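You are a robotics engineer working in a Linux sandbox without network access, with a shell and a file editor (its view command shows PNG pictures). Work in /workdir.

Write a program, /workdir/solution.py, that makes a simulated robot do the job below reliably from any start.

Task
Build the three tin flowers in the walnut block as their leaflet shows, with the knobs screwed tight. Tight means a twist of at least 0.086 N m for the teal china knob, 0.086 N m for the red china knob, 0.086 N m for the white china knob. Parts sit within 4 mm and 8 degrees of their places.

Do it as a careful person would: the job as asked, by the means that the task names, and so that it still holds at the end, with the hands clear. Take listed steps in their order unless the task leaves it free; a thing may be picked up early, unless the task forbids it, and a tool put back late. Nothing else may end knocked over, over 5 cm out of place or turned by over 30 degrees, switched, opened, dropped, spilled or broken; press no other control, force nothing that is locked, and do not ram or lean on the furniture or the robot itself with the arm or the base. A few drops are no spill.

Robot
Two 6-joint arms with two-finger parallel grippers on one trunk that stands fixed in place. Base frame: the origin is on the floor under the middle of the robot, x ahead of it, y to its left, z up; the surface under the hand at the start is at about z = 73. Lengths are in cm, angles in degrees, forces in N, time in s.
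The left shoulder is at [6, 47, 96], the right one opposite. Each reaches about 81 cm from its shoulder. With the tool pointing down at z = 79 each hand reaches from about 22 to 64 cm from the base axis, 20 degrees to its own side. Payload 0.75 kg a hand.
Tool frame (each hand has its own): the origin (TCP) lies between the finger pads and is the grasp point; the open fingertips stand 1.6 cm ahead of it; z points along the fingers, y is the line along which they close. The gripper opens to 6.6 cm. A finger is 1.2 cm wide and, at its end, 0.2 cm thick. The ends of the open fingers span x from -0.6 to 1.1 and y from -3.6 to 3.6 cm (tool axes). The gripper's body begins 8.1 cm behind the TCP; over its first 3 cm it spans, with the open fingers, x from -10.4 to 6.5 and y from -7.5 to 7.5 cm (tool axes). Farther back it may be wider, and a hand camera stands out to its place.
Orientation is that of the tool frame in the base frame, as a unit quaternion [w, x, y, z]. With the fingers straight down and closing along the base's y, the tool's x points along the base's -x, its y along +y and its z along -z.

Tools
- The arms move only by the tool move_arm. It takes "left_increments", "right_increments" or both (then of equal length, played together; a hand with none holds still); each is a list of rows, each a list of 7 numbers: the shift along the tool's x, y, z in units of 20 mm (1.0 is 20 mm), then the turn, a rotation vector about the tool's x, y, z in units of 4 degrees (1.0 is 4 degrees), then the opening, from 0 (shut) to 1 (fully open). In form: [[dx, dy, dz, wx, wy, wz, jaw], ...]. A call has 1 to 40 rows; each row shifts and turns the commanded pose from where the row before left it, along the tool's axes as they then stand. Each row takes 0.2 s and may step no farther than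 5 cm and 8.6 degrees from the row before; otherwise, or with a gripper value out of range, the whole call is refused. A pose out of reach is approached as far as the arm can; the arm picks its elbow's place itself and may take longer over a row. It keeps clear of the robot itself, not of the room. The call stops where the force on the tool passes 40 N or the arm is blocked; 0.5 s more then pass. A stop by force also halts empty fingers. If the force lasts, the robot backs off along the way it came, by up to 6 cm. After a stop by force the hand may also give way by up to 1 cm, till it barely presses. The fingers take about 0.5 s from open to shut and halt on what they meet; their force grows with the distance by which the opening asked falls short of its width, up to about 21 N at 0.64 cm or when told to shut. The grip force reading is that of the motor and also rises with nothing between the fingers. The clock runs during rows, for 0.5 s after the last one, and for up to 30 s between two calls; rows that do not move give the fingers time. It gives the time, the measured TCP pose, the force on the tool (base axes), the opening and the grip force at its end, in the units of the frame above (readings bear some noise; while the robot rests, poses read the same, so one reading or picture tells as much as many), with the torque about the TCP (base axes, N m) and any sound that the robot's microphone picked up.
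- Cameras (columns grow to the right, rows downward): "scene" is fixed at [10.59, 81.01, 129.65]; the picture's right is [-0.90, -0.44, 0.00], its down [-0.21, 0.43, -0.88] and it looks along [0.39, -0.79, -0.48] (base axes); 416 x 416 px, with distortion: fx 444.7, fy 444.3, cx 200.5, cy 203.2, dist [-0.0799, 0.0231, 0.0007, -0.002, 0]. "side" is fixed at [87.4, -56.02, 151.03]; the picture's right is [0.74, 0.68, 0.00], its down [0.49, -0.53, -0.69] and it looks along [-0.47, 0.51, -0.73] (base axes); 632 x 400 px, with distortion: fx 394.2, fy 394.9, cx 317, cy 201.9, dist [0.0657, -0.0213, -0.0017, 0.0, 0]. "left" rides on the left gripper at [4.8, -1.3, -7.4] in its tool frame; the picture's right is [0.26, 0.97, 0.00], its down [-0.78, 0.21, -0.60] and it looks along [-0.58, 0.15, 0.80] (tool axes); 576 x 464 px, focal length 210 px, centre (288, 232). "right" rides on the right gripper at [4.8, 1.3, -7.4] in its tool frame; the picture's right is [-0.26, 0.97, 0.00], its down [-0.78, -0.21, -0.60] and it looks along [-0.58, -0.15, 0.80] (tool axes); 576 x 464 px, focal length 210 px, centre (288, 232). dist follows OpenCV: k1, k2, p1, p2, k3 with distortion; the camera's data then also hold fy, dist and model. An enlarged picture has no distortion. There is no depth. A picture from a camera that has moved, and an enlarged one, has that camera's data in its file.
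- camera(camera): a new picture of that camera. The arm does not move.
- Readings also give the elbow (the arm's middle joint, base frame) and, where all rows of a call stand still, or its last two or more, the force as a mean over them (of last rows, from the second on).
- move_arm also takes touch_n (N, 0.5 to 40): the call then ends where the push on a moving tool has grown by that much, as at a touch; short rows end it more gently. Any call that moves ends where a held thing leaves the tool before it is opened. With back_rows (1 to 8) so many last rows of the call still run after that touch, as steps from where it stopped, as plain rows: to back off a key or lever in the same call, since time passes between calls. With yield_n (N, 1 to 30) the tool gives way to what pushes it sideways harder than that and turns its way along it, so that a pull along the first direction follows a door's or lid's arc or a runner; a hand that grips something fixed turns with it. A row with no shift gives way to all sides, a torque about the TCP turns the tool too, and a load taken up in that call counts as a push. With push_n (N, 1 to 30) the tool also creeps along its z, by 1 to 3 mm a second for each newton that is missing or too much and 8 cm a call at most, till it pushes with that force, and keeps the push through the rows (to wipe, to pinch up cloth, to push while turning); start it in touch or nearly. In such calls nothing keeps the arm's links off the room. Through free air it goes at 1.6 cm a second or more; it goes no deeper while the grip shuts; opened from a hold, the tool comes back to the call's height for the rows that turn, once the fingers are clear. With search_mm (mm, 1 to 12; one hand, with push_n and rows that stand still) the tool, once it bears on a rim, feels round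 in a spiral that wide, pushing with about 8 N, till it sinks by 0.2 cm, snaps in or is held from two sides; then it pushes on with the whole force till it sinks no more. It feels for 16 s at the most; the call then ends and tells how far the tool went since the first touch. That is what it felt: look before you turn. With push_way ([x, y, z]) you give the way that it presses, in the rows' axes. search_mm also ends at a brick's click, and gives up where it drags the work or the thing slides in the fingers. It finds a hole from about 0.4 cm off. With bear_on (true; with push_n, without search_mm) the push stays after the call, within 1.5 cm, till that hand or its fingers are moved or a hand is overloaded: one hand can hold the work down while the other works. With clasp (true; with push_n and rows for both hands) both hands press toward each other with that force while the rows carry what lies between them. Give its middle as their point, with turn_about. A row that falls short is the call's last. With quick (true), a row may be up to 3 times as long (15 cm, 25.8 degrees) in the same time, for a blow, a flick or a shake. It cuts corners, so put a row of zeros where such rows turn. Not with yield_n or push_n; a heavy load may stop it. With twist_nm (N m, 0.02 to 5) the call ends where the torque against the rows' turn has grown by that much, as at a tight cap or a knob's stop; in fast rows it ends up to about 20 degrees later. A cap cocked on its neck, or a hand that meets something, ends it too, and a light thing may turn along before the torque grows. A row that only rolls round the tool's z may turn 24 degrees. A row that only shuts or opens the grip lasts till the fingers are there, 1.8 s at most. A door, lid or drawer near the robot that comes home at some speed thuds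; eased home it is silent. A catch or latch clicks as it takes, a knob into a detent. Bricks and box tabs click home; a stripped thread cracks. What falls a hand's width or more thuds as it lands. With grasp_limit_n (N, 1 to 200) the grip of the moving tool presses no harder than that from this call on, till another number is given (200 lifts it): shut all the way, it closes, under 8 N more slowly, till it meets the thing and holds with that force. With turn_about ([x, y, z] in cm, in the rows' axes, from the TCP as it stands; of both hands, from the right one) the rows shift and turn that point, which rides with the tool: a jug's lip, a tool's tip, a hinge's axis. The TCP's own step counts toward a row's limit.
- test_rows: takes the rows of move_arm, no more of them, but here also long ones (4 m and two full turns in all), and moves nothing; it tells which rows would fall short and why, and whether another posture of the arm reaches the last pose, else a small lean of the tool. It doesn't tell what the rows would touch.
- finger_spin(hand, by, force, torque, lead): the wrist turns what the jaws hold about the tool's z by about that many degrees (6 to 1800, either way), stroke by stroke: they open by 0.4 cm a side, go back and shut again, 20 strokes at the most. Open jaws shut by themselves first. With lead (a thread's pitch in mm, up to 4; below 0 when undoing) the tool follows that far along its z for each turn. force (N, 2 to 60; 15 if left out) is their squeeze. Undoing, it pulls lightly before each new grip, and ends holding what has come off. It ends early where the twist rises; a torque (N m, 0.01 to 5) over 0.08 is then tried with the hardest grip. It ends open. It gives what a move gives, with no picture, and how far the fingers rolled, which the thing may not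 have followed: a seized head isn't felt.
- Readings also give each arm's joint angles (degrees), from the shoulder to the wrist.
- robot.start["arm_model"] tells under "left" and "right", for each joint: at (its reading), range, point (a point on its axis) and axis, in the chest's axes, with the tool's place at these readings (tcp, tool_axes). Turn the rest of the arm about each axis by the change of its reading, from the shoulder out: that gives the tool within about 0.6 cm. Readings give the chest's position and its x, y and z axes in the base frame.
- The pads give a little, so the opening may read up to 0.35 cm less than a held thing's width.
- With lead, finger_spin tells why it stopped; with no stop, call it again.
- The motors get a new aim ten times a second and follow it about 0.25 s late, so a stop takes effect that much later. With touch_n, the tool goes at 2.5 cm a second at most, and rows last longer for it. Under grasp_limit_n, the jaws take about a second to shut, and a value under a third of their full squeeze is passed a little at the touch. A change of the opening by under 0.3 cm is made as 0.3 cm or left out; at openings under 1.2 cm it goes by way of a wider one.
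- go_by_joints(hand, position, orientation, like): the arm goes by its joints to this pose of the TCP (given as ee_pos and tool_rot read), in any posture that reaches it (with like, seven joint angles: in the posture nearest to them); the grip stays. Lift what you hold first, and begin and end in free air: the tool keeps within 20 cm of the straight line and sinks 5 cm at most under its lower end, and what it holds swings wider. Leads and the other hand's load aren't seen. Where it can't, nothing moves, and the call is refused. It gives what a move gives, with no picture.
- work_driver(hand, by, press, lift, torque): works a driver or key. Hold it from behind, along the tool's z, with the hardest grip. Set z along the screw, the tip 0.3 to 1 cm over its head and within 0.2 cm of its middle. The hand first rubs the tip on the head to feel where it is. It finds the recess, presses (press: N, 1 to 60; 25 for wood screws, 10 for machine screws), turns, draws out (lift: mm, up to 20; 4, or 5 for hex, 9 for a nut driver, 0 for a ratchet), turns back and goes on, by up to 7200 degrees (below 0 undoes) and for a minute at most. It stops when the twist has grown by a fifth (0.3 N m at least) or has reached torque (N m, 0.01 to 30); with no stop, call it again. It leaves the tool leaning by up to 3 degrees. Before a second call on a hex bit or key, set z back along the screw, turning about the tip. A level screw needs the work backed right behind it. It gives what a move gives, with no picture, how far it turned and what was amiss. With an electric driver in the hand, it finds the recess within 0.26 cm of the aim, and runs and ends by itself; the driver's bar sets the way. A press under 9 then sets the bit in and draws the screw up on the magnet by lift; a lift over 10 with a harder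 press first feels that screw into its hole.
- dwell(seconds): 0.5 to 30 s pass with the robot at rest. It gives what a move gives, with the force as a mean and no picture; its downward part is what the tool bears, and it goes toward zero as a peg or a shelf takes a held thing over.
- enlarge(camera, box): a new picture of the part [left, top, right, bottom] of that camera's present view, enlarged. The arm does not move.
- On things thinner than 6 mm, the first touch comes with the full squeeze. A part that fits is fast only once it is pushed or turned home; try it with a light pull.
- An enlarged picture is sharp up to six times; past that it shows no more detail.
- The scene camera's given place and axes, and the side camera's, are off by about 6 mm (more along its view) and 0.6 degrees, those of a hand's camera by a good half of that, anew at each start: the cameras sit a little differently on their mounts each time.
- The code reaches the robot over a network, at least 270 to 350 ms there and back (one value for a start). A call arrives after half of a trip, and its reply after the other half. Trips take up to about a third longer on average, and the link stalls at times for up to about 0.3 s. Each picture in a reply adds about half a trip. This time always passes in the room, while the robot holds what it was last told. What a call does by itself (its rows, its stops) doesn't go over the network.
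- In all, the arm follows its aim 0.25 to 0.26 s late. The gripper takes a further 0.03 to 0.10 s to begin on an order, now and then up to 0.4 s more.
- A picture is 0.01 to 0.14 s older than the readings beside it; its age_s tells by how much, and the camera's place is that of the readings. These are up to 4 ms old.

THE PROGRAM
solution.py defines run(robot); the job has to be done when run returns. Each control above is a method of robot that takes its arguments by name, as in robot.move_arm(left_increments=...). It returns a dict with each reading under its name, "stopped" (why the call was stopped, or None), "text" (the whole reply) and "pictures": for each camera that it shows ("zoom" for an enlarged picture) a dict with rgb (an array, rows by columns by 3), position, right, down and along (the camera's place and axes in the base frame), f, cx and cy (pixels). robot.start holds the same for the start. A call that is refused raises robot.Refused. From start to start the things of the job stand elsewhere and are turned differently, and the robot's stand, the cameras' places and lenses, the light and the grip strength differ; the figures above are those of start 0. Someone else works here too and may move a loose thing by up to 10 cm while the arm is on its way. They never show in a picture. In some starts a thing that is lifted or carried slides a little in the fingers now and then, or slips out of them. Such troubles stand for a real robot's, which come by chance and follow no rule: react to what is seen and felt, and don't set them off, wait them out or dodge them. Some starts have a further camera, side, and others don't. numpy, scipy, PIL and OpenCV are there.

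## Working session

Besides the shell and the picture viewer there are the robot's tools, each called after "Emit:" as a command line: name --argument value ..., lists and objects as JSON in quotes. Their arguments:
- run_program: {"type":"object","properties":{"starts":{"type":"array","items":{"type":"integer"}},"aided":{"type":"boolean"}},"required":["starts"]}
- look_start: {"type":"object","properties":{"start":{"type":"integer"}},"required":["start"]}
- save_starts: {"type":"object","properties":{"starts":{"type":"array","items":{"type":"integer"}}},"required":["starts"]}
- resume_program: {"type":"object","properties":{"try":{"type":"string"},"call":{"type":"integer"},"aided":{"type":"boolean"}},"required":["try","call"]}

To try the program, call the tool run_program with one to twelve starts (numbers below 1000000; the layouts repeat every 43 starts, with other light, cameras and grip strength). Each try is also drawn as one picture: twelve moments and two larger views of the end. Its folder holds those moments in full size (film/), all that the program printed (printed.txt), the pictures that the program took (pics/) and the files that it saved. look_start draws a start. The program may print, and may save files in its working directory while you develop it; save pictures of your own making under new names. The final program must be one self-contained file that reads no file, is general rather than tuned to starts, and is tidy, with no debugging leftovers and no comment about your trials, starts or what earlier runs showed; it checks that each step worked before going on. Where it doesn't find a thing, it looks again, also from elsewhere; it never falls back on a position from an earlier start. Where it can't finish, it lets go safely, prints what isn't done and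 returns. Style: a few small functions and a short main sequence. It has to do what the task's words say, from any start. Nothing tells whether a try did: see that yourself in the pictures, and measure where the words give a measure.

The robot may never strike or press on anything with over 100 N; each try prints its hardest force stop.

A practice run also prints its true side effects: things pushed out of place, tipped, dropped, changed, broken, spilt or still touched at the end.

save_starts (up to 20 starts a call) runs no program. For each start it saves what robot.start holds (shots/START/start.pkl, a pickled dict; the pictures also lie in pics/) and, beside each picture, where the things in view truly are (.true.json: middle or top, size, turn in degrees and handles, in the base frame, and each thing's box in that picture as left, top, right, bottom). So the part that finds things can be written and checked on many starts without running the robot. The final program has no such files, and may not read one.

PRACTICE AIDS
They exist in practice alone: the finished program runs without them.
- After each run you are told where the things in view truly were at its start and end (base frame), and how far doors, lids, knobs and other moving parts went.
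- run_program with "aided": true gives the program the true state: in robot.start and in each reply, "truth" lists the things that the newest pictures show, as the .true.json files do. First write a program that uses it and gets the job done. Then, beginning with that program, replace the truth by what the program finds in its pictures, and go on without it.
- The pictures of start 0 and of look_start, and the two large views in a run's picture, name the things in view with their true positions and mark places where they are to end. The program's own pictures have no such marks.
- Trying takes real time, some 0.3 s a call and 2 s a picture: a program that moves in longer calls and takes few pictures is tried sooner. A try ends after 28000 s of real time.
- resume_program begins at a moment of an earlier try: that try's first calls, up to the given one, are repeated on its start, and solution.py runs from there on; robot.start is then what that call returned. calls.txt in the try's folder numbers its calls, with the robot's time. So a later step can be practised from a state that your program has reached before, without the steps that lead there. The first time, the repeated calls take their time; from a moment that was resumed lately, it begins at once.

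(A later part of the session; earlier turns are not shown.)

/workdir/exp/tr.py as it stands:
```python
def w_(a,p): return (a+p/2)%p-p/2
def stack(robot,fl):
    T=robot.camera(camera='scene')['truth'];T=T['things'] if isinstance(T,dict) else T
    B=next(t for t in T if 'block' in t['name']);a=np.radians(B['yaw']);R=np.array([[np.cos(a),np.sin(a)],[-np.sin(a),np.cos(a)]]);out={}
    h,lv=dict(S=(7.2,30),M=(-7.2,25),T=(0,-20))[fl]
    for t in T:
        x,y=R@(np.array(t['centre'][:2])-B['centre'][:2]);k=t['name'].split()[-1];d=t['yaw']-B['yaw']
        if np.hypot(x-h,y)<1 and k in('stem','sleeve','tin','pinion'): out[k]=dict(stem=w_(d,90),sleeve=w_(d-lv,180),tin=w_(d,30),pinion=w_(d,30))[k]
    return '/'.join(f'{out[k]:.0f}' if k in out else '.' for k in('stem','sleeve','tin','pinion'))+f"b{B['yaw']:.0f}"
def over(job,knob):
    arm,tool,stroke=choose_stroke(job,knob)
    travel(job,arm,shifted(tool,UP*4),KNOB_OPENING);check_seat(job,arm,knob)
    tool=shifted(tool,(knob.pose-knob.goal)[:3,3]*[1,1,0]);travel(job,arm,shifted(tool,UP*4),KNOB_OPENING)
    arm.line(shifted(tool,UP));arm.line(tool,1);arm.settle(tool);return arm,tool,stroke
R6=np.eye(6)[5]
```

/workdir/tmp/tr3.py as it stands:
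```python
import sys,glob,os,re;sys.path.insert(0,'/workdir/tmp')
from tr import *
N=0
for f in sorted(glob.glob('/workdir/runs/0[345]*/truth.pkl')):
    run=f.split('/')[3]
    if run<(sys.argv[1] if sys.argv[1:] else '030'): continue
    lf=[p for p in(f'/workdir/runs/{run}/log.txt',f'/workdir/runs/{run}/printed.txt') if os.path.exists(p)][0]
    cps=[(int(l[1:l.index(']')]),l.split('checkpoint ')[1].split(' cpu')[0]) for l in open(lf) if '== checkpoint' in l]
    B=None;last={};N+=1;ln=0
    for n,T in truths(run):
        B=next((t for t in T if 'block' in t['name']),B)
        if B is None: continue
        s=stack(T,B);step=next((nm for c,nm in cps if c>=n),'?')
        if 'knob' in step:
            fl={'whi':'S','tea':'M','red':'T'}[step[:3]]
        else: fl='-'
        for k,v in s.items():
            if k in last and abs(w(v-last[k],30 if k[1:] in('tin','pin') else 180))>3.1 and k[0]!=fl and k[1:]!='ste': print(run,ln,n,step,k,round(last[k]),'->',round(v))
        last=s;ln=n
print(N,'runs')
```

Emit:
run_program --starts '[235,301,303,304,305,306,307,308,313,314,315,316]' --aided true

```text
start 235: the program ran to its end; ended at 3083 s after 1332 calls; force stops 0; side effects: none; picture: runs/046_start235/film.png
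truly, at the start (base frame, cm): walnut block middle [48.9, -9.4, 76.1], turned 159.0 degrees; middle stem middle [56.0, 26.0, 79.7], turned -90.0 degrees; leaf sleeve middle [37.9, 33.5, 74.2], turned 78.0 degrees; short green spindle middle [31.2, 2.0, 75.8], turned -4.0 degrees; copper tart tin middle [34.8, -22.2, 74.8], turned 19.0 degrees; dark pinion middle [50.8, -30.9, 74.8], turned 133.0 degrees; tall stem middle [56.0, 19.5, 81.3], turned -90.0 degrees; leaf sleeve middle [43.1, 15.7, 75.3], turned 87.0 degrees; long green spindle middle [60.4, 19.9, 77.4], turned -14.0 degrees; silver tart tin middle [49.3, -47.3, 73.6], turned 34.0 degrees; dark pinion middle [41.5, -42.7, 74.4], turned 57.0 degrees; short stem middle [56.0, 13.0, 78.1], turned -90.0 degrees; leaf sleeve middle [39.4, 7.4, 75.3], turned 178.0 degrees; brass tart tin middle [60.5, -46.3, 73.6], turned -88.0 degrees; dark pinion middle [57.0, -32.5, 74.8], turned 22.0 degrees; teal china knob middle [43.0, -27.8, 75.3], turned -55.0 degrees
truly, at the end (base frame, cm): walnut block middle [34.6, -3.0, 76.1], turned 93.0 degrees; middle stem middle [35.0, -10.2, 81.3], turned -90.0 degrees; leaf sleeve middle [34.9, -10.3, 80.1], turned -62.0 degrees; short green spindle middle [34.9, -10.3, 82.8], turned -63.0 degrees; copper tart tin middle [35.0, -10.3, 85.0], turned 34.0 degrees; dark pinion middle [35.0, -10.3, 85.2], turned -85.0 degrees; tall stem middle [34.6, -3.0, 82.9], turned -91.0 degrees; leaf sleeve middle [34.1, 4.2, 80.1], turned 125.0 degrees; long green spindle middle [34.6, -3.0, 84.4], turned -55.0 degrees; silver tart tin middle [34.6, -3.0, 88.2], turned -172.0 degrees; dark pinion middle [34.6, -3.0, 88.4], turned 154.0 degrees; short stem middle [34.2, 4.1,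 79.7], turned -89.0 degrees; leaf sleeve middle [34.6, -3.0, 80.1], turned -107.0 degrees; brass tart tin middle [34.1, 4.1, 81.8], turned 94.0 degrees; dark pinion middle [34.1, 4.2, 82.0], turned 63.0 degrees; teal china knob middle [35.0, -10.2, 86.9], turned -50.0 degrees
Trouble: the short stem slides in the fingers
Trouble: stopped in row 5 (left hand): the held thing left the tool; the commanded pose is now the measured one
Trouble: the hand does not get to its place

start 301: the program ran to its end; ended at 3066 s after 1372 calls; force stops 0; side effects: none; picture: runs/046_start301/film.png
truly, at the start (base frame, cm): walnut block middle [47.5, 0.0, 76.1], turned -90.0 degrees; middle stem middle [56.0, 31.0, 79.7], turned -90.0 degrees; leaf sleeve middle [29.2, 24.6, 75.3], turned -87.0 degrees; short green spindle middle [59.1, 41.7, 73.9], turned 1.0 degrees; copper tart tin middle [49.8, -33.7, 74.8], turned -9.0 degrees; dark pinion middle [54.2, -40.5, 73.6], turned 173.0 degrees; tall stem middle [56.0, 24.5, 81.3], turned -90.0 degrees; leaf sleeve middle [52.4, 36.4, 75.3], turned 50.0 degrees; long green spindle middle [64.0, 29.3, 73.9], turned 91.0 degrees; silver tart tin middle [41.6, -23.6, 74.8], turned 162.0 degrees; dark pinion middle [41.0, -36.0, 74.8], turned -178.0 degrees; short stem middle [56.0, 18.0, 78.1], turned -90.0 degrees; leaf sleeve middle [38.8, 30.4, 75.3], turned 129.0 degrees; brass tart tin middle [61.2, -27.0, 74.5], turned -75.0 degrees; dark pinion middle [59.8, -13.3, 74.8], turned -109.0 degrees; teal china knob middle [36.1, -16.9, 75.3], turned -12.0 degrees
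truly, at the end (base frame, cm): walnut block middle [34.7, -2.8, 76.1], turned -88.0 degrees; middle stem middle [34.5, 4.4, 81.3], turned -178.0 degrees; leaf sleeve middle [34.7, -2.8, 80.1], turned 71.0 degrees; short green spindle middle [34.5, 4.4, 82.8], turned -19.0 degrees; copper tart tin middle [34.5, 4.4, 85.0], turned 151.0 degrees; dark pinion middle [34.9, -9.9, 82.0], turned -153.0 degrees; tall stem middle [34.7, -2.8, 82.9], turned -88.0 degrees; leaf sleeve middle [34.5, 4.4, 80.1], turned 116.0 degrees; long green spindle middle [34.8, -2.8, 84.4], turned 10.0 degrees; silver tart tin middle [34.7, -2.8, 88.2], turned 119.0 degrees; dark pinion middle [34.5, 4.4, 85.2], turned -86.0 degrees; short stem middle [34.9, -9.9, 79.7], turned -178.0 degrees; leaf sleeve middle [34.9, -9.9, 80.1], turned -59.0 degrees; brass tart tin middle [34.9, -9.9, 81.8], turned -1.0 degrees; dark pinion middle [34.8, -2.8, 88.4], turned -92.0 degrees; teal china knob middle [34.5, 4.4, 86.9], turned -79.0 degrees
Trouble: the middle stem slides in the fingers
Trouble: the short flower's leaf sleeve is not where it was
Trouble: no arm gets there without touching something

start 303: the program ran to its end; ended at 2368 s after 1056 calls; force stops 0; side effects: none; picture: runs/046_start303/film.png
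truly, at the start (base frame, cm): walnut block middle [42.4, -4.9, 76.1], turned -89.0 degrees; middle stem middle [50.6, 26.2, 79.7], turned -89.0 degrees; leaf sleeve middle [37.7, 24.6, 75.3], turned 97.0 degrees; short green spindle middle [48.0, 30.3, 75.8], turned -139.0 degrees; copper tart tin middle [52.0, -33.9, 74.8], turned 1.0 degrees; dark pinion middle [52.9, -12.6, 74.8], turned -57.0 degrees; tall stem middle [50.7, 19.7, 81.3], turned -89.0 degrees; leaf sleeve middle [28.5, -2.9, 75.3], turned 22.0 degrees; long green spindle middle [50.0, 6.9, 77.4], turned 144.0 degrees; silver tart tin middle [26.9, -13.4, 74.8], turned 160.0 degrees; dark pinion middle [34.0, -8.8, 74.8], turned 140.0 degrees; short stem middle [50.7, 13.2, 78.1], turned -89.0 degrees; leaf sleeve middle [28.1, 30.5, 75.3], turned -106.0 degrees; brass tart tin middle [42.1, -30.6, 74.8], turned -166.0 degrees; dark pinion middle [39.9, -21.1, 74.8], turned -153.0 degrees; teal china knob middle [42.8, -38.7, 75.3], turned 85.0 degrees
truly, at the end (base frame, cm): walnut block middle [33.2, -2.4, 76.1], turned -90.0 degrees; middle stem middle [33.2, 4.8, 81.3], turned -90.0 degrees; leaf sleeve middle [33.3, -9.6, 80.1], turned 124.0 degrees; short green spindle middle [33.2, 4.8, 82.8], turned 170.0 degrees; copper tart tin middle [33.2, 4.8, 85.0], turned -153.0 degrees; dark pinion middle [33.2, -2.4, 88.4], turned 3.0 degrees; tall stem middle [33.3, -2.4, 82.9], turned -90.0 degrees; leaf sleeve middle [33.2, 4.8, 80.1], turned 114.0 degrees; long green spindle middle [33.2, -2.4, 84.4], turned 121.0 degrees; silver tart tin middle [33.2, -2.4, 88.2], turned 151.0 degrees; dark pinion middle [33.2, 4.8, 85.2], turned -92.0 degrees; short stem middle [33.3, -9.6, 79.7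], turned 180.0 degrees; leaf sleeve middle [33.2, -2.4, 80.1], turned -108.0 degrees; brass tart tin middle [33.3, -9.6, 81.8], turned -177.0 degrees; dark pinion middle [33.3, -9.6, 82.0], turned -147.0 degrees; teal china knob middle [33.2, 4.8, 86.9], turned 81.0 degrees
Trouble: the block is not where it should be
Trouble: the middle stem slides in the fingers

start 304: the program ran to its end; ended at 2095 s after 855 calls; force stops 0; side effects: none; picture: runs/046_start304/film.png
truly, at the start (base frame, cm): walnut block middle [47.5, 0.0, 76.1], turned -90.0 degrees; middle stem middle [56.0, 31.0, 79.7], turned -90.0 degrees; leaf sleeve middle [43.0, 20.5, 75.3], turned 106.0 degrees; short green spindle middle [57.9, 36.3, 75.8], turned 104.0 degrees; copper tart tin middle [57.2, -20.4, 74.8], turned -151.0 degrees; dark pinion middle [35.9, -3.1, 74.8], turned -168.0 degrees; tall stem middle [56.0, 24.5, 81.3], turned -90.0 degrees; leaf sleeve middle [40.4, 33.7, 75.3], turned 157.0 degrees; long green spindle middle [33.3, 35.4, 77.4], turned -15.0 degrees; silver tart tin middle [56.7, -34.9, 74.8], turned -32.0 degrees; dark pinion middle [59.4, -11.1, 74.8], turned 88.0 degrees; short stem middle [56.0, 18.0, 78.1], turned -90.0 degrees; leaf sleeve middle [32.5, 11.6, 75.3], turned 33.0 degrees; brass tart tin middle [46.5, -36.5, 74.8], turned -95.0 degrees; dark pinion middle [38.5, -36.1, 74.8], turned 104.0 degrees; teal china knob middle [28.9, -10.9, 75.3], turned 10.0 degrees
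truly, at the end (base frame, cm): walnut block middle [34.4, -2.8, 76.1], turned -90.0 degrees; middle stem middle [34.4, 4.4, 81.3], turned -89.0 degrees; leaf sleeve middle [34.4, 4.4, 80.1], turned 115.0 degrees; short green spindle middle [34.4, 4.4, 82.8], turned 31.0 degrees; copper tart tin middle [34.4, 4.4, 85.0], turned -120.0 degrees; dark pinion middle [34.5, -10.0, 82.0], turned -92.0 degrees; tall stem middle [34.4, -2.8, 82.9], turned -88.0 degrees; leaf sleeve middle [34.5, -2.8, 80.1], turned -109.0 degrees; long green spindle middle [34.5, -2.8, 84.4], turned -19.0 degrees; silver tart tin middle [34.4, -2.8, 88.2], turned -91.0 degrees; dark pinion middle [34.4, -2.8, 88.4], turned 89.0 degrees; short stem middle [34.5, -10.0, 79.7], turned -176.0 degrees; leaf sleeve middle [34.5, -10.0, 80.1], turned 121.0 degrees; brass tart tin middle [34.5, -10.0, 81.8], turned -2.0 degrees; dark pinion middle [34.4, 4.4, 85.2], turned 28.0 degrees; teal china knob middle [34.4, 4.4, 86.9], turned 72.0 degrees

start 305: the program ran to its end; ended at 2265 s after 950 calls; force stops 0; side effects: none; picture: runs/046_start305/film.png
truly, at the start (base frame, cm): walnut block middle [42.5, 0.0, 76.1], turned -90.0 degrees; middle stem middle [51.0, 31.0, 79.7], turned -90.0 degrees; leaf sleeve middle [50.1, 38.5, 74.1], turned -172.0 degrees; short green spindle middle [35.5, 1.5, 75.8], turned 113.0 degrees; copper tart tin middle [52.3, -12.0, 74.8], turned -175.0 degrees; dark pinion middle [56.3, -29.9, 74.3], turned -150.0 degrees; tall stem middle [51.0, 24.5, 81.3], turned -90.0 degrees; leaf sleeve middle [27.1, 8.4, 75.3], turned -76.0 degrees; long green spindle middle [52.5, 14.2, 77.4], turned -62.0 degrees; silver tart tin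 middle [45.6, -20.6, 74.8], turned -64.0 degrees; dark pinion middle [44.0, -34.3, 74.8], turned 31.0 degrees; short stem middle [51.0, 18.0, 78.1], turned -90.0 degrees; leaf sleeve middle [30.7, 29.3, 75.3], turned 144.0 degrees; brass tart tin middle [35.9, -29.6, 74.8], turned -105.0 degrees; dark pinion middle [52.2, -1.7, 74.8], turned 121.0 degrees; teal china knob middle [31.6, -11.9, 75.3], turned 77.0 degrees
truly, at the end (base frame, cm): walnut block middle [32.9, -2.6, 76.1], turned -90.0 degrees; middle stem middle [32.9, 4.6, 81.3], turned -89.0 degrees; leaf sleeve middle [32.9, -2.6, 80.1], turned -109.0 degrees; short green spindle middle [32.9, 4.6, 82.8], turned 127.0 degrees; copper tart tin middle [32.9, 4.6, 85.0], turned -179.0 degrees; dark pinion middle [32.9, -2.5, 88.4], turned -117.0 degrees; tall stem middle [32.9, -2.6, 82.9], turned -94.0 degrees; leaf sleeve middle [32.9, -9.8, 80.1], turned -62.0 degrees; long green spindle middle [32.9, -2.5, 84.4], turned -111.0 degrees; silver tart tin middle [32.9, -2.5, 88.2], turned -118.0 degrees; dark pinion middle [32.9, -9.8, 82.0], turned 55.0 degrees; short stem middle [32.9, -9.8, 79.7], turned -179.0 degrees; leaf sleeve middle [32.9, 4.6, 80.1], turned 117.0 degrees; brass tart tin middle [32.9, -9.8, 81.8], turned -152.0 degrees; dark pinion middle [32.9, 4.6, 85.2], turned 91.0 degrees; teal china knob middle [32.9, 4.6, 86.9], turned -9.0 degrees
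Trouble: the teal knob is not where it was

start 306: the program ran to its end; ended at 2080 s after 828 calls; force stops 0; side effects: none; picture: runs/046_start306/film.png
truly, at the start (base frame, cm): walnut block middle [42.5, 0.0, 76.1], turned -90.0 degrees; middle stem middle [51.0, 31.0, 79.7], turned -90.0 degrees; leaf sleeve middle [29.1, 17.3, 75.3], turned 166.0 degrees; short green spindle middle [59.2, 27.4, 73.9], turned -81.0 degrees; copper tart tin middle [30.9, -36.8, 74.8], turned -15.0 degrees; dark pinion middle [54.9, -12.9, 74.8], turned -74.0 degrees; tall stem middle [51.0, 24.5, 81.3], turned -90.0 degrees; leaf sleeve middle [53.4, 10.2, 75.3], turned 86.0 degrees; long green spindle middle [47.4, 24.3, 77.4], turned -91.0 degrees; silver tart tin middle [48.4, -27.7, 74.8], turned 106.0 degrees; dark pinion middle [26.5, -10.4, 74.8], turned 58.0 degrees; short stem middle [51.0, 18.0, 78.1], turned -90.0 degrees; leaf sleeve middle [40.9, 15.5, 75.3], turned -146.0 degrees; brass tart tin middle [51.2, -44.7, 73.6], turned -126.0 degrees; dark pinion middle [31.6, -28.0, 74.8], turned 112.0 degrees; teal china knob middle [42.8, -16.1, 75.3], turned 55.0 degrees
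truly, at the end (base frame, cm): walnut block middle [32.4, -3.0, 76.1], turned -91.0 degrees; middle stem middle [32.5, 4.2, 81.3], turned -87.0 degrees; leaf sleeve middle [32.5, 4.2, 80.1], turned 119.0 degrees; short green spindle middle [32.5, 4.2, 82.8], turned 74.0 degrees; copper tart tin middle [32.5, 4.2, 85.0], turned -152.0 degrees; dark pinion middle [32.4, -2.9, 88.4], turned 4.0 degrees; tall stem middle [32.4, -3.0, 82.9], turned -180.0 degrees; leaf sleeve middle [32.5, -3.0, 80.1], turned 74.0 degrees; long green spindle middle [32.4, -2.9, 84.4], turned 117.0 degrees; silver tart tin middle [32.4, -2.9, 88.2], turned 124.0 degrees; dark pinion middle [32.5, 4.2, 85.2], turned 92.0 degrees; short stem middle [32.4, -10.2, 79.7], turned -177.0 degrees; leaf sleeve middle [32.3, -10.2, 80.1], turned -61.0 degrees; brass tart tin middle [32.3, -10.2, 81.8], turned -120.0 degrees; dark pinion middle [32.3, -10.2, 82.0], turned 28.0 degrees; teal china knob middle [32.5, 4.2, 86.9], turned -64.0 degrees

start 307: the program ran to its end; ended at 2637 s after 1163 calls; force stops 0; side effects: none; picture: runs/046_start307/film.png
truly, at the start (base frame, cm): walnut block middle [42.5, 0.0, 76.1], turned -90.0 degrees; middle stem middle [51.0, 31.0, 79.7], turned -90.0 degrees; leaf sleeve middle [26.2, 23.6, 75.3], turned -90.0 degrees; short green spindle middle [40.1, 14.2, 75.8], turned -1.0 degrees; copper tart tin middle [48.9, -43.2, 73.6], turned 9.0 degrees; dark pinion middle [56.7, -24.4, 74.2], turned 174.0 degrees; tall stem middle [51.0, 24.5, 81.3], turned -90.0 degrees; leaf sleeve middle [45.1, 32.7, 75.3], turned -75.0 degrees; long green spindle middle [51.3, 3.4, 77.4], turned -51.0 degrees; silver tart tin middle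 [37.6, -38.0, 74.4], turned 101.0 degrees; dark pinion middle [26.5, -7.2, 74.8], turned 118.0 degrees; short stem middle [51.0, 18.0, 78.1], turned -90.0 degrees; leaf sleeve middle [34.2, 11.1, 75.3], turned -57.0 degrees; brass tart tin middle [47.8, -34.9, 74.8], turned 6.0 degrees; dark pinion middle [25.7, -32.4, 74.8], turned -40.0 degrees; teal china knob middle [32.0, -24.6, 75.3], turned 154.0 degrees
truly, at the end (base frame, cm): walnut block middle [33.2, -2.7, 76.1], turned -88.0 degrees; middle stem middle [33.0, 4.5, 81.3], turned -87.0 degrees; leaf sleeve middle [33.2, -2.7, 80.1], turned -108.0 degrees; short green spindle middle [33.0, 4.5, 82.8], turned -15.0 degrees; copper tart tin middle [33.0, 4.5, 85.0], turned -60.0 degrees; dark pinion middle [33.2, -2.6, 88.4], turned 147.0 degrees; tall stem middle [33.2, -2.7, 82.9], turned -87.0 degrees; leaf sleeve middle [33.4, -9.9, 80.1], turned -57.0 degrees; long green spindle middle [33.2, -2.6, 84.4], turned -73.0 degrees; silver tart tin middle [33.2, -2.6, 88.2], turned 179.0 degrees; dark pinion middle [33.4, -9.9, 82.0], turned 59.0 degrees; short stem middle [33.5, -9.9, 79.7], turned -177.0 degrees; leaf sleeve middle [32.9, 4.6, 80.1], turned -62.0 degrees; brass tart tin middle [33.4, -9.9, 81.8], turned 59.0 degrees; dark pinion middle [33.0, 4.5, 85.2], turned -121.0 degrees; teal china knob middle [33.0, 4.5, 86.9], turned -139.0 degrees
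Trouble: the hand does not get to its place
Trouble: the tall flower's leaf sleeve is not where it was

start 308: the program ran to its end; ended at 2619 s after 1109 calls; force stops 0; side effects: none; picture: runs/046_start308/film.png
truly, at the start (base frame, cm): walnut block middle [46.4, -16.4, 76.1], turned 7.0 degrees; middle stem middle [56.0, 21.0, 79.7], turned -90.0 degrees; leaf sleeve middle [38.0, 8.9, 75.3], turned -7.0 degrees; short green spindle middle [46.2, -7.1, 75.8], turned 123.0 degrees; copper tart tin middle [54.4, -29.0, 74.8], turned 25.0 degrees; dark pinion middle [41.6, -32.8, 74.8], turned -28.0 degrees; tall stem middle [56.0, 14.5, 81.3], turned -90.0 degrees; leaf sleeve middle [36.1, 19.9, 75.3], turned -13.0 degrees; long green spindle middle [43.1, 17.6, 77.4], turned 12.0 degrees; silver tart tin middle [32.0, -41.7, 74.8], turned -131.0 degrees; dark pinion middle [39.3, -40.4, 74.8], turned 147.0 degrees; short stem middle [56.0, 8.0, 78.1], turned -90.0 degrees; leaf sleeve middle [47.7, 28.9, 73.8], turned 174.0 degrees; brass tart tin middle [57.9, -39.7, 74.8], turned 158.0 degrees; dark pinion middle [48.5, -40.8, 74.8], turned 177.0 degrees; teal china knob middle [47.8, -29.6, 75.3], turned 177.0 degrees
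truly, at the end (base frame, cm): walnut block middle [33.7, -3.0, 76.1], turned 89.0 degrees; middle stem middle [33.5, -10.2, 81.3], turned -91.0 degrees; leaf sleeve middle [33.8, 4.2, 80.1], turned -77.0 degrees; short green spindle middle [33.5, -10.2, 82.8], turned 125.0 degrees; copper tart tin middle [33.5, -10.3, 85.0], turned -33.0 degrees; dark pinion middle [33.5, -10.3, 85.2], turned -3.0 degrees; tall stem middle [33.7, -3.0, 82.9], turned 176.0 degrees; leaf sleeve middle [33.5, -10.2, 80.1], turned 113.0 degrees; long green spindle middle [33.7, -3.0, 84.4], turned -62.0 degrees; silver tart tin middle [33.7, -3.0, 88.2], turned -86.0 degrees; dark pinion middle [33.7, -3.0, 88.4], turned 117.0 degrees; short stem middle [33.9, 4.2, 79.7], turned -177.0 degrees; leaf sleeve middle [33.7, -3.1, 80.1], turned 72.0 degrees; brass tart tin middle [33.9, 4.1, 81.8], turned 93.0 degrees; dark pinion middle [33.9, 4.2, 82.0], turned 93.0 degrees; teal china knob middle [33.5, -10.2, 86.9], turned 174.0 degrees
Not done: the parts under the white knob are turned too far

start 313: the program ran to its end; ended at 2028 s after 852 calls; force stops 0; side effects: none; picture: runs/046_start313/film.png
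truly, at the start (base frame, cm): walnut block middle [42.5, -5.0, 76.1], turned -90.0 degrees; middle stem middle [51.0, 26.0, 79.7], turned -90.0 degrees; leaf sleeve middle [44.9, 27.7, 75.3], turned -82.0 degrees; short green spindle middle [54.0, 7.9, 75.8], turned -90.0 degrees; copper tart tin middle [46.6, -26.9, 74.8], turned -128.0 degrees; dark pinion middle [43.9, -19.4, 74.8], turned 177.0 degrees; tall stem middle [51.0, 19.5, 81.3], turned -90.0 degrees; leaf sleeve middle [36.1, 34.7, 73.8], turned 24.0 degrees; long green spindle middle [27.2, -1.9, 77.4], turned 106.0 degrees; silver tart tin middle [31.0, -14.7, 74.8], turned 177.0 degrees; dark pinion middle [28.6, -38.2, 74.8], turned 123.0 degrees; short stem middle [51.0, 13.0, 78.1], turned -90.0 degrees; leaf sleeve middle [28.2, 10.0, 75.3], turned -23.0 degrees; brass tart tin middle [39.0, -51.7, 73.6], turned 3.0 degrees; dark pinion middle [38.8, -24.0, 74.8], turned -165.0 degrees; teal china knob middle [34.7, -33.3, 75.3], turned 179.0 degrees
truly, at the end (base frame, cm): walnut block middle [33.6, -3.1, 76.1], turned -90.0 degrees; middle stem middle [33.6, 4.1, 81.3], turned -90.0 degrees; leaf sleeve middle [33.7, -10.3, 80.1], turned -58.0 degrees; short green spindle middle [33.6, 4.1, 82.8], turned -116.0 degrees; copper tart tin middle [33.6, 4.1, 85.0], turned 93.0 degrees; dark pinion middle [33.6, -3.1, 88.4], turned 151.0 degrees; tall stem middle [33.6, -3.1, 82.9], turned -179.0 degrees; leaf sleeve middle [33.6, -3.1, 80.1], turned -109.0 degrees; long green spindle middle [33.6, -3.1, 84.4], turned -9.0 degrees; silver tart tin middle [33.6, -3.1, 88.2], turned -178.0 degrees; dark pinion middle [33.6, 4.1, 85.2], turned 32.0 degrees; short stem middle [33.7, -10.3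, 79.7], turned -179.0 degrees; leaf sleeve middle [33.6, 4.1, 80.1], turned 118.0 degrees; brass tart tin middle [33.7, -10.3, 81.8], turned -178.0 degrees; dark pinion middle [33.7, -10.3, 82.0], turned -150.0 degrees; teal china knob middle [33.6, 4.1, 86.9], turned -53.0 degrees

start 314: the program ran to its end; ended at 2437 s after 1071 calls; force stops 0; side effects: none; picture: runs/046_start314/film.png
truly, at the start (base frame, cm): walnut block middle [47.5, 0.0, 76.1], turned -90.0 degrees; middle stem middle [56.0, 31.0, 79.7], turned -90.0 degrees; leaf sleeve middle [34.5, 33.0, 75.3], turned 92.0 degrees; short green spindle middle [40.1, 4.6, 75.8], turned -132.0 degrees; copper tart tin middle [47.2, -39.9, 73.6], turned -105.0 degrees; dark pinion middle [59.6, -23.7, 74.8], turned 164.0 degrees; tall stem middle [56.0, 24.5, 81.3], turned -90.0 degrees; leaf sleeve middle [28.5, -4.7, 75.3], turned 88.0 degrees; long green spindle middle [30.9, 1.1, 77.4], turned 1.0 degrees; silver tart tin middle [44.9, -16.0, 74.8], turned 178.0 degrees; dark pinion middle [41.2, -29.4, 74.8], turned 21.0 degrees; short stem middle [56.0, 18.0, 78.1], turned -90.0 degrees; leaf sleeve middle [29.8, 21.6, 75.3], turned 64.0 degrees; brass tart tin middle [56.2, -44.9, 73.6], turned 124.0 degrees; dark pinion middle [54.7, -22.2, 74.8], turned -140.0 degrees; teal china knob middle [29.8, -12.2, 75.3], turned -90.0 degrees
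truly, at the end (base frame, cm): walnut block middle [34.0, -3.3, 76.1], turned -90.0 degrees; middle stem middle [34.0, 3.9, 81.3], turned -89.0 degrees; leaf sleeve middle [33.9, -3.3, 80.1], turned -110.0 degrees; short green spindle middle [34.0, 3.9, 82.8], turned -147.0 degrees; copper tart tin middle [34.0, 3.9, 85.0], turned 64.0 degrees; dark pinion middle [33.9, -3.4, 88.4], turned -177.0 degrees; tall stem middle [34.0, -3.3, 82.9], turned -90.0 degrees; leaf sleeve middle [33.9, -10.6, 80.1], turned 115.0 degrees; long green spindle middle [33.9, -3.3, 84.4], turned 132.0 degrees; silver tart tin middle [33.9, -3.3, 88.2], turned -152.0 degrees; dark pinion middle [33.9, -10.6, 82.0], turned 153.0 degrees; short stem middle [34.0, -10.6, 79.7], turned -177.0 degrees; leaf sleeve middle [33.9, 3.9, 80.1], turned 119.0 degrees; brass tart tin middle [33.9, -10.6, 81.8], turned -178.0 degrees; dark pinion middle [34.0, 3.9, 85.2], turned -116.0 degrees; teal china knob middle [34.0, 3.9, 86.9], turned 116.0 degrees
Trouble: the short flower's leaf sleeve is not where it was

start 315: the program ran to its end; ended at 1953 s after 802 calls; force stops 0; side effects: none; picture: runs/046_start315/film.png
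truly, at the start (base frame, cm): walnut block middle [47.5, 0.0, 76.1], turned -90.0 degrees; middle stem middle [56.0, 31.0, 79.7], turned -90.0 degrees; leaf sleeve middle [50.4, 23.1, 75.3], turned -85.0 degrees; short green spindle middle [33.2, 26.3, 75.8], turned 58.0 degrees; copper tart tin middle [56.2, -23.3, 74.8], turned 164.0 degrees; dark pinion middle [34.3, -38.0, 74.2], turned 106.0 degrees; tall stem middle [56.0, 24.5, 81.3], turned -90.0 degrees; leaf sleeve middle [42.0, 22.9, 75.3], turned -124.0 degrees; long green spindle middle [29.5, 13.5, 77.4], turned -147.0 degrees; silver tart tin middle [46.5, -37.8, 74.5], turned 120.0 degrees; dark pinion middle [57.0, -30.5, 74.8], turned -119.0 degrees; short stem middle [56.0, 18.0, 78.1], turned -90.0 degrees; leaf sleeve middle [41.8, 36.8, 75.3], turned -21.0 degrees; brass tart tin middle [38.4, -5.4, 74.8], turned 169.0 degrees; dark pinion middle [32.0, -11.6, 74.8], turned 124.0 degrees; teal china knob middle [62.4, -33.5, 74.1], turned 55.0 degrees
truly, at the end (base frame, cm): walnut block middle [34.5, -2.7, 76.1], turned -89.0 degrees; middle stem middle [34.4, 4.5, 81.3], turned 0.0 degrees; leaf sleeve middle [34.6, -9.9, 80.1], turned 121.0 degrees; short green spindle middle [34.4, 4.5, 82.8], turned 26.0 degrees; copper tart tin middle [34.4, 4.4, 85.0], turned -152.0 degrees; dark pinion middle [34.5, -2.7, 88.4], turned 153.0 degrees; tall stem middle [34.5, -2.7, 82.9], turned 1.0 degrees; leaf sleeve middle [34.4, 4.5, 80.1], turned -64.0 degrees; long green spindle middle [34.5, -2.7, 84.4], turned 164.0 degrees; silver tart tin middle [34.5, -2.7, 88.2], turned -176.0 degrees; dark pinion middle [34.6, -9.9, 82.0], turned -180.0 degrees; short stem middle [34.6, -9.9,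 79.7], turned -179.0 degrees; leaf sleeve middle [34.5, -2.7, 80.1], turned 74.0 degrees; brass tart tin middle [34.6, -9.9, 81.8], turned -149.0 degrees; dark pinion middle [34.4, 4.4, 85.2], turned 58.0 degrees; teal china knob middle [34.4, 4.5, 86.9], turned 83.0 degrees

start 316: the program ran to its end; ended at 2004 s after 804 calls; force stops 0; side effects: none; picture: runs/046_start316/film.png
truly, at the start (base frame, cm): walnut block middle [52.5, -5.0, 76.1], turned -90.0 degrees; middle stem middle [61.0, 26.0, 79.7], turned -90.0 degrees; leaf sleeve middle [67.6, 18.7, 74.1], turned 178.0 degrees; short green spindle middle [39.3, 22.5, 75.8], turned -40.0 degrees; copper tart tin middle [50.8, -49.4, 73.6], turned -102.0 degrees; dark pinion middle [34.2, -10.4, 74.8], turned -22.0 degrees; tall stem middle [61.0, 19.5, 81.3], turned -90.0 degrees; leaf sleeve middle [35.8, 17.4, 75.3], turned -34.0 degrees; long green spindle middle [42.3, 6.4, 77.4], turned -168.0 degrees; silver tart tin middle [44.3, -24.2, 74.8], turned -80.0 degrees; dark pinion middle [40.6, -12.1, 74.8], turned -15.0 degrees; short stem middle [61.0, 13.0, 78.1], turned -90.0 degrees; leaf sleeve middle [55.7, 34.1, 74.1], turned -99.0 degrees; brass tart tin middle [44.1, -35.0, 74.8], turned 154.0 degrees; dark pinion middle [61.4, -12.6, 74.8], turned -160.0 degrees; teal china knob middle [62.3, -23.8, 75.3], turned 24.0 degrees
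truly, at the end (base frame, cm): walnut block middle [39.4, -3.0, 76.1], turned -91.0 degrees; middle stem middle [39.5, 4.2, 81.3], turned 175.0 degrees; leaf sleeve middle [39.4, -3.0, 80.1], turned 71.0 degrees; short green spindle middle [39.5, 4.2, 82.8], turned -161.0 degrees; copper tart tin middle [39.5, 4.2, 85.0], turned -152.0 degrees; dark pinion middle [39.5, 4.2, 85.2], turned -64.0 degrees; tall stem middle [39.4, -3.0, 82.9], turned -93.0 degrees; leaf sleeve middle [39.3, -10.2, 80.1], turned -62.0 degrees; long green spindle middle [39.4, -3.0, 84.4], turned 67.0 degrees; silver tart tin middle [39.4, -3.0, 88.2], turned -33.0 degrees; dark pinion middle [39.3, -10.2, 82.0], turned 57.0 degrees; short stem middle [39.2, -10.2, 79.7], turned 179.0 degrees; leaf sleeve middle [39.5, 4.2, 80.1], turned 114.0 degrees; brass tart tin middle [39.3, -10.2, 81.8], turned -152.0 degrees; dark pinion middle [39.4, -3.0, 88.4], turned -153.0 degrees; teal china knob middle [39.5, 4.2, 86.9], turned 13.0 degrees
```

```bash
cd /workdir; export OMP_NUM_THREADS=1; python3 tmp/tr3.py 046; python3 tmp/tr.py S 046_start308; cat tmp/tr2.py; python3 tmp/tr2.py $(ls runs | grep ^046); sed -n '/checkpoint tall stem/,/checkpoint white knob/p' runs/046_start308/log.txt | cut -c1-190 | grep -v -e '  at ' -e width -e above -e ' turn ' | head -150
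```

```text
046_start235 800 803 short flower's pinion Ttin 7 -> 11
046_start306 508 515 middle flower's pinion Mtin 6 -> 1
046_start308 503 513 brass tin Ssle 12 -> -14
046_start314 484 496 short flower's leaf sleeve Ssle 5 -> 12
12 runs
046_start308
[2]   .   .   .   . |[270]  -1   .   .   . |[280]  -4   .   .   . |[297]   0   .   .   . |[374]   0  12   .   . |[513]   0 -14  12   . |[590]   0 -14  12  12 |[655]   0 -15  11  11 |[745]  -3 -23   2   2 |[765]   4 -16   9   9 |[786]   3 -16   9  10 |[801]   0 -20   0   0 |[816]  -1 -21  -1  -1 |[834]   3 -17   3   3 |[853]   4 -17   3   4 |[873]   3 -16   4   4 |[896]   0 -20   0   1 |[913]   3 -17   3   3 |[929]   4 -16   4   4 |
from tr import *
import re
for run in sys.argv[1:]:
    L=open(f'/workdir/runs/{run}/log.txt').read();TT=truths(run);out=[]
    for fl,kn in(('S','white'),('M','teal'),('T','red')):
        a=re.search(r'\[(\d+)\] stroke %s knob (\w+)'%kn,L);b=re.search(r'\[(\d+)\] == checkpoint %s'%kn,L)
        if not(a and b): continue
        st={};B=None;snap={}
        for n,T in TT:
            B=next((t for t in T if 'block' in t['name']),B)
            if B is None: continue
            st.update(stack(T,B))
            if n<=int(a[1])+4: snap[0]=dict(st)
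            if n<=int(b[1]): snap[1]=dict(st)
        snap[2]=st
        out.append(fl+a[2][0]+' '+' > '.join('/'.join(f'{snap[i].get(fl+k,99):.0f}' for k in('ste','sle','tin','pin')) for i in(0,2)))
    print(run,' | '.join(out))
046_start235 Sl 0/12/12/12 > -2/2/1/0 | Mr 0/5/8/8 > -3/0/1/2 | Tr 0/6/11/6 > -4/0/5/1
046_start301 Sr 0/13/12/11 > 0/-1/-3/-5 | Ml 0/5/5/8 > 0/-1/-1/2 | Tr -1/7/5/5 > 0/-1/-3/-4
046_start303 Sr 0/12/12/12 > 0/4/3/3 | Ml 0/6/5/6 > 0/-1/-3/-2 | Tr 0/6/6/7 > 0/2/1/3
046_start304 Sr 0/13/14/14 > 4/1/-2/-2 | Ml 0/7/7/5 > 1/0/0/-2 | Tr -1/7/7/7 > 2/1/-1/-1
046_start305 Sr 0/12/13/12 > 1/-2/-2/-5 | Ml 0/6/6/6 > 1/2/1/1 | Tr 0/6/7/7 > -4/1/2/3
046_start306 Sr 0/12/14/13 > 4/0/1/-1 | Ml 0/6/1/4 > 4/5/-1/3 | Tr 1/8/8/7 > 1/5/5/5
046_start307 Sr 0/13/11/13 > 1/1/-3/-3 | Ml 0/5/4/3 > 1/1/-2/-3 | Tr 0/7/5/3 > 1/0/-3/-5
046_start308 Sl 0/-15/11/11 > 4/-16/4/4 | Mr -1/5/5/5 > 0/-1/-2/-2 | Tr 0/8/11/3 > -3/3/5/-2
046_start313 Sr 0/12/13/12 > 1/2/2/0 | Ml 0/7/7/7 > 0/3/3/2 | Tr 1/6/8/7 > 1/1/2/1
046_start314 Sr 1/12/14/14 > 3/-5/2/3 | Ml 0/7/6/7 > 1/4/4/4 | Tr 0/7/4/9 > 0/0/-2/3
046_start315 Sr 0/11/11/10 > 0/0/0/-1 | Ml 0/5/5/5 > -1/0/-3/-3 | Tr 0/7/7/6 > 0/3/3/2
046_start316 Sr 0/11/12/12 > 0/-1/-1/-2 | Ml 0/6/5/4 > -4/0/-1/-3 | Tr 0/8/5/4 > -2/2/-2/-2
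[352] == checkpoint tall stem cpu 65 t 658.8 
[352] fetch short flower's leaf sleeve ((left True 10.31) (right True inf) (left False 10.90) (left False 15.74)) (0.00 0.73) 
[352] fetch middle flower's leaf sleeve ((left True 0.03) (right True 4.68)) (0.00 0.73) 
[352] fetch tall flower's leaf sleeve ((left True 0.03) (right True inf)) (0.00 0.73) 
[352] pick short flower's leaf sleeve left [-11.45  24.07   0.  ] tilt 0.00 lean 0.00 az 0 
[354]    seen 0.77 d[-0.04  0.03 -0.  ] r[ 0.  -0.   0.1]  #41
[361]    held short flower's leaf sleeve 0.81 d[-0.   -0.08  0.  ] r[-0.1 -0.2  0. ]  #42
[361]    seat 0.06 release 0.00 heading -49.17 
[363]    held short flower's leaf sleeve 0.79 d[0.05 0.05 0.  ] r[ 0.1  0.3 -0.1]  #43
[363]    base short stem 0.75 d[ 0.03 -0.02 -0.02] r[-0.1  0.   0. ]  #44
[370]    engage [ 0.08 -0.12 -0.71] (6.10 -9.30 -2.00) 1.48 
[371]    home [0.05 0.   0.18] (2.50 -3.60 -1.40) 1.48 [-57.47  40.62  75.27   0.97  62.76  -8.36] 
[374]    sits short flower's leaf sleeve 0.78 (0.04 0.36)  #45
[374] == checkpoint short flower's leaf sleeve cpu 71 t 704.8 
[374] fetch middle flower's leaf sleeve ((left True 16.47) (right True inf) (left False 16.87) (left False 12.85)) (1.65 0.00) 
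[374] fetch tall flower's leaf sleeve ((left True 4.29) (right True inf) (left False 5.79) (left False 3.02)) (1.65 0.00) 
[374] pick middle flower's leaf sleeve left [-7.87 29.93  0.01] tilt 0.03 lean -15.00 az 0 
[376]    seen 0.82 d[ 0.    0.03 -0.  ] r[ 0.  0. -0.]  #46
[382]    held middle flower's leaf sleeve 0.83 d[-0.01  0.02  0.01] r[ 0.   0.1 -0. ]  #47
[382] set down middle flower's leaf sleeve [ 0.6 10.8  0. ] 0.00 0.19 
[386] fetch middle flower's leaf sleeve ((left True 7.03) (right True 0.67)) (1.65 0.00) 
[386] fetch tall flower's leaf sleeve ((left True 16.47) (right True inf) (left False 15.06) (left False 15.08)) (1.65 0.00) 
[386] pick middle flower's leaf sleeve right [ 0.5  10.88  0.  ] tilt 0.00 lean -15.00 az 180 
[389]    seen 0.83 d[-0.04 -0.01  0.01] r[-0.   0.   0.2]  #48
[399]    held middle flower's leaf sleeve 0.81 d[-0.15  0.06  0.06] r[ 0.8 -0.3  0.1]  #49
[399]    seat 0.18 release 0.00 heading -60.62 
[401]    held middle flower's leaf sleeve 0.79 d[-0.05 -0.01  0.02] r[0.1 0.1 0.1]  #50
[401]    base middle stem 0.77 d[-0.04 -0.08 -0.  ] r[ 0. -0.  0.]  #51
[405]    engage [ 0.06  0.08 -0.63] (-2.60 -1.60 -3.40) 1.48 
[406]    home [0.08 0.12 0.2 ] (-0.60 0.10 -0.80) 1.48 [45.91 29.2  98.16 20.11 49.08 96.11] 
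[409]    sits middle flower's leaf sleeve 0.81 (0.12 0.24)  #52
[409] == checkpoint middle flower's leaf sleeve cpu 81 t 782.9 
[409] fetch tall flower's leaf sleeve ((left True 11.64) (right True inf) (left False 12.80) (left False 15.43)) (0.78 0.78) 
[409] pick tall flower's leaf sleeve left [ 3.66 37.85 -0.36] tilt 89.27 lean 45.00 az 270 
[412]    seen 0.82 d[ 0.03 -0.05  0.01] r[ 1.2  0.2 -0.5]  #53
[421]    held tall flower's leaf sleeve 0.83 d[ 0.01 -0.05  0.04] r[0.1 1.4 1.9]  #54
[421]    seat 1.66 release 0.00 heading -18.78 
[423]    held tall flower's leaf sleeve 0.77 d[-0.06  0.02 -0.08] r[-0.2 -0.2  0.1]  #55
[423]    base tall stem 0.89 d[0.07 0.04 0.  ] r[ 0. -0.  0.]  #56
[429]    engage [ 0.07  0.03 -0.9 ] (1.80 -9.90 -0.30) 1.48 
[430]    home [ 0.06 -0.07  0.16] (-1.40 3.40 0.90) 1.48 [-74.13  41.59  86.54  62.28  41.93 -99.81] 
[433]    sits tall flower's leaf sleeve 0.83 (0.04 2.33)  #57
[433] == checkpoint tall flower's leaf sleeve cpu 86 t 837.6 
[438]    turned middle flower's leaf sleeve -0.38  #58 #59
[438] fetch middle flower's spindle ((left True inf) (right True 0.00)) (0.74 0.00) 
[438] pick middle flower's spindle right [  1.71 -41.96  -1.2 ] tilt 0.00 lean 0.00 az 0 
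[440]    seen 0.79 d[ 0.12 -0.16  0.01] r[ 0.1  0.1 15.8]  #60
[447]    held middle flower's spindle 0.86 d[ 0.04 -0.05  0.08] r[-0.2  0.6 -0.1]  #61
[447]    seat 0.00 release 0.00 heading 88.89 
[449]    held middle flower's spindle 0.80 d[-0.08 -0.02 -0.01] r[-0.2  0.3  0.1]  #62
[449]    base middle stem 0.72 d[ 0.08  0.03 -0.03] r[-0.  0. -0.]  #63
[452]    engage [ 0.02 -0.06 -0.72] (-0.20 -1.20 -1.80) 1.81 
[453]    home [ 0.05 -0.04  0.24] (-0.40 -0.90 -0.20) 1.81 [ 52.51  28.86  90.23   1.82  60.67 -35.3 ] 
[456]    sits middle flower's spindle 0.80 (0.20 0)  #64
[456] == checkpoint middle flower's spindle cpu 92 t 894.3 
[461]    turned tall flower's leaf sleeve 2.08  #65 #66
[461] fetch tall flower's spindle ((left True 0.37) (right True inf)) (0.18 0.00) 
[461] pick tall flower's spindle left [-0.89 27.61  0.05] tilt 0.09 lean -15.00 az 330 
[464]    seen 0.81 d[0.02 0.1  0.01] r[-0.1  0.3 -0.7]  #67
[472]    held tall flower's spindle 0.84 d[-0.03  0.03  0.09] r[-0.9  0.7 -1.8]  #68
[472]    seat 0.18 release 0.00 heading 151.03 
[474]    held tall flower's spindle 0.78 d[-0.07 -0.1   0.03] r[0.2 0.  0.2]  #69
[474]    base tall stem 0.76 d[-0.1  -0.06 -0.  ] r[-0. -0.  0.]  #70
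[480]    engage [-0.15  0.09 -0.87] (-3.60 8.80 -3.90) 1.67 
[481]    home [-0.   -0.    0.25] (1.50 -1.80 1.00) 1.67 [-64.51  38.3   68.73   9.73  59.21 141.61] 
[484]    sits tall flower's spindle 0.80 (0.24 0)  #71
[484] == checkpoint tall flower's spindle cpu 99 t 966.3 
[488]    turned short flower's leaf sleeve 0.66  #72 #73
[488] fetch brass tin ((left True inf) (right True 0.23)) (0.00 0.19) 
[488] pick brass tin right [ 13.9  -29.73  -0.  ] tilt 0.19 lean -7.50 az 210 
[491]    seen 0.84 d[0.03 0.05 0.01] r[-0.  0. 30.]  #74
[501]    held brass tin 0.85 d[-0.04 -0.04  0.03] r[ 0.1 -0.1  0. ]  #75
[501]    seat 0.16 release 0.00 heading -79.25 
[503]    held brass tin 0.83 d[ 0.11 -0.12 -0.  ] r[-0.3  0.3  0. ]  #76
[503]    base short stem 0.79 d[-0.06 -0.02  0.  ] r[-0. -0.  0.]  #77
[509]    engage [ 0.01 -0.   -0.68] (-9.70 -14.70 -3.40) 5.49 
[510]    home [0.06 0.02 0.27] (6.30 9.30 0.80) 5.49 [ 59.12  49.64  54.69   6.22  69.85 138.65] 
[513]    sits brass tin 0.83 (0.17 -0.23)  #78
[513] == checkpoint brass tin cpu 105 t 1034.6 
[513] fetch copper tin ((left True inf) (right True 0.00)) (0.57 0.00) 
[513] pick copper tin right [ 10.42 -19.02   0.01] tilt 0.05 lean 0.00 az 45 
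[515]    seen 0.85 d[-0.01  0.03  0.01] r[ 0.  -0.  -0.1]  #79
[525]    held copper tin 0.85 d[-0.09 -0.1   0.  ] r[ 0.  -0.   0.1]  #80
[525]    seat 0.00 release 0.00 heading -40.72 
[527]    held copper tin 0.83 d[-0.   -0.02  0.01] r[ 0.1 -0.2 -0.1]  #81
[527]    base middle stem 0.80 d[-0.01 -0.02  0.  ] r[-0. -0.  0.]  #82
[534]    engage [0.12 0.19 0.07] (0.10 0.30 5.60) 5.46 
[535]    seat 0.00 release 0.00 heading -100.66 
[537]    held copper tin 0.85 d[ 0.07 -0.06 -0.  ] r[0.2 0.2 0.1]  #83
[537]    base middle stem 0.79 d[-0.03  0.01  0.  ] r[-0.  0.  0.]  #84
[541]    engage [ 0.08  0.02 -0.65] (-4.00 -6.50 -3.40) 5.46 
[542]    home [0.06 0.07 0.2 ] (-4.70 -7.00 -1.10) 5.46 [ 52.49  26.69  90.06   1.28  63.09 154.99] 
[545]    sits copper tin 0.85 (0.09 -0.35)  #85
[545] == checkpoint copper tin cpu 108 t 1093.2 
[545] fetch silver tin ((left True inf) (right True 0.09)) (0.14 0.00) 
[545] pick silver tin right [-11.97 -31.73  -0.  ] tilt 0.08 lean 7.50 az 165 
[547]    seen 0.86 d[0.02 0.07 0.  ] r[ 0.1  0.  29.9]  #86
[553]    held silver tin 0.84 d[-0.03 -0.06 -0.02] r[0.3 0.1 0.2]  #87
[553]    seat 0.04 release 0.00 heading 169.47 
[555]    held silver tin 0.81 d[-0.08  0.04  0.03] r[ 0.1  0.  -0.2]  #88
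[555]    base tall stem 0.76 d[-0.02 -0.03  0.  ] r[-0. -0.  0.]  #89
[562]    engage [-0.04  0.01 -0.83] (-3.30 -4.90 -2.70) 5.40 
[563]    home [-0.03  0.04  0.26] (3.70 4.00 1.90) 5.40 [  55.02   38.93   62.33    7.54   81.91 -114.28] 
[566]    sits silver tin 0.82 (0.19 0.21)  #90
[566] == checkpoint silver tin cpu 111 t 1136.3 
[566] fetch short flower's pinion ((left True inf) (right True 2.50)) (1.21 2.41) 
[566] fetch middle flower's pinion ((left True inf) (right True 2.50)) (1.21 2.41) 
[566] fetch tall flower's pinion ((left True inf) (right True 2.50)) (1.21 2.41) 
[566] pick short flower's pinion right [  4.51 -30.83   0.  ] tilt 0.02 lean 0.00 az 315 
[568]    seen 0.83 d[0.03 0.05 0.  ] r[ 0. -0. -0.]  #91
[573]    sunk [ 0.02 -0.01 -0.49] 1.90 
[577]    held short flower's pinion 0.84 d[-0.04 -0.11  0.02] r[0.1 0.2 1. ]  #92
[577]    seat 4.68 release 0.00 heading -86.04 
[579]    held short flower's pinion 0.78 d[-0.01 -0.23  0.02] r[-0.6 -0.5  0.3]  #93
[579]    base short stem 0.68 d[ 0.01 -0.08  0.  ] r[ 0. -0. -0.]  #94
[586]    engage [-0.03 -0.05 -0.82] (-1.90 -3.40 -0.50) 1.48 
[587]    home [0.03 0.01 0.31] (-12.80 -25.80 -1.50) 1.48 [ 60.9   55.79  42.59   1.11  80.86 148.95] 
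[590]    sits short flower's pinion 0.81 (0.17 -0.06)  #95
[590] == checkpoint short flower's pinion cpu 117 t 1187.9 
[590] fetch middle flower's pinion ((left True inf) (right True 0.79)) (1.84 0.79) 
[590] fetch tall flower's pinion ((left True inf) (right True 0.79)) (1.84 0.79) 
[590] pick middle flower's pinion right [ -2.39 -22.83  -0.01] tilt 0.03 lean 0.00 az 90 
[592]    seen 0.84 d[0.03 0.03 0.01] r[ 0.   0.  -0.1]  #96
[598]    sunk [-0.07 -0.06 -0.47] 1.89 
[602]    held middle flower's pinion 0.88 d[-0.07 -0.17  0.05] r[-0.2 -0.  -0.4]  #97
[602]    seat 2.66 release 1.05 heading 13.78 
[604]    held middle flower's pinion 0.77 d[-0.05  0.   -0.  ] r[ 0.   0.  -0.1]  #98
[604]    base middle stem 0.75 d[ 0.02 -0.03 -0.  ] r[ 0. -0. -0.]  #99
[608]    engage [ 0.02  0.01 -0.76] (-1.50 -4.20 -2.70) 1.48 
[609]    home [-0.17 -0.07  0.02] (-2.50 -3.50 -3.10) 1.48 [52.66 26.46 88.57  1.16 65.02 40.22] 
[612]    sits middle flower's pinion 0.85 (0.11 0.90)  #100
[612] == checkpoint middle flower's pinion cpu 123 t 1231.1 
[612] fetch tall flower's pinion ((left True inf) (right True 0.96)) (1.40 0.96) 
[612] pick tall flower's pinion right [ -4.69 -30.43  -0.  ] tilt 0.03 lean 0.00 az 180 
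[614]    seen 0.85 d[0.03 0.04 0.  ] r[-0.  -0.  -0.3]  #101
[618]    sunk [-0.07  0.01 -0.49] 1.88 
[622]    held tall flower's pinion 0.85 d[ 0.07 -0.01  0.01] r[ 0.  -0.1  0.3]  #102
[622]    seat 2.81 release 1.10 heading -16.70 
[624]    held tall flower's pinion 0.82 d[ 0.01 -0.07  0.01] r[0.  0.  0.2]  #103
[624]    base tall stem 0.74 d[ 0.03 -0.01  0.04] r[-0.  0. -0.]  #104
[627]    engage [-0.04  0.02 -0.68] (1.00 2.20 -2.50) 1.48 
[628]    home [-0.06 -0.11  0.16] (-3.70 -6.40 -3.50) 1.48 [57.25 36.02 65.19  1.06 78.99 75.93] 
[631]    sits tall flower's pinion 0.84 (0.14 -1.24)  #105
[631] == checkpoint tall flower's pinion cpu 128 t 1267.5 
[631] fetch white knob ((left True inf) (right True 1.50)) (0.00 1.09) 
[631] pick white knob right [-14.88 -14.63   0.  ] tilt 0.01 lean -22.50 az 45 
[633]    seen 0.93 d[0.01 0.06 0.  ] r[-0.  -0.   0.7]  #106
[643]    held white knob 0.90 d[ 0.08 -0.1   0.01] r[ 0.  -0.2 -0.2]  #107
[643]    seat 1.21 release 0.00 heading 164.04 
[645]    held white knob 0.85 d[-0.14 -0.19 -0.18] r[ 1.8  1.1 35.7]  #108
```

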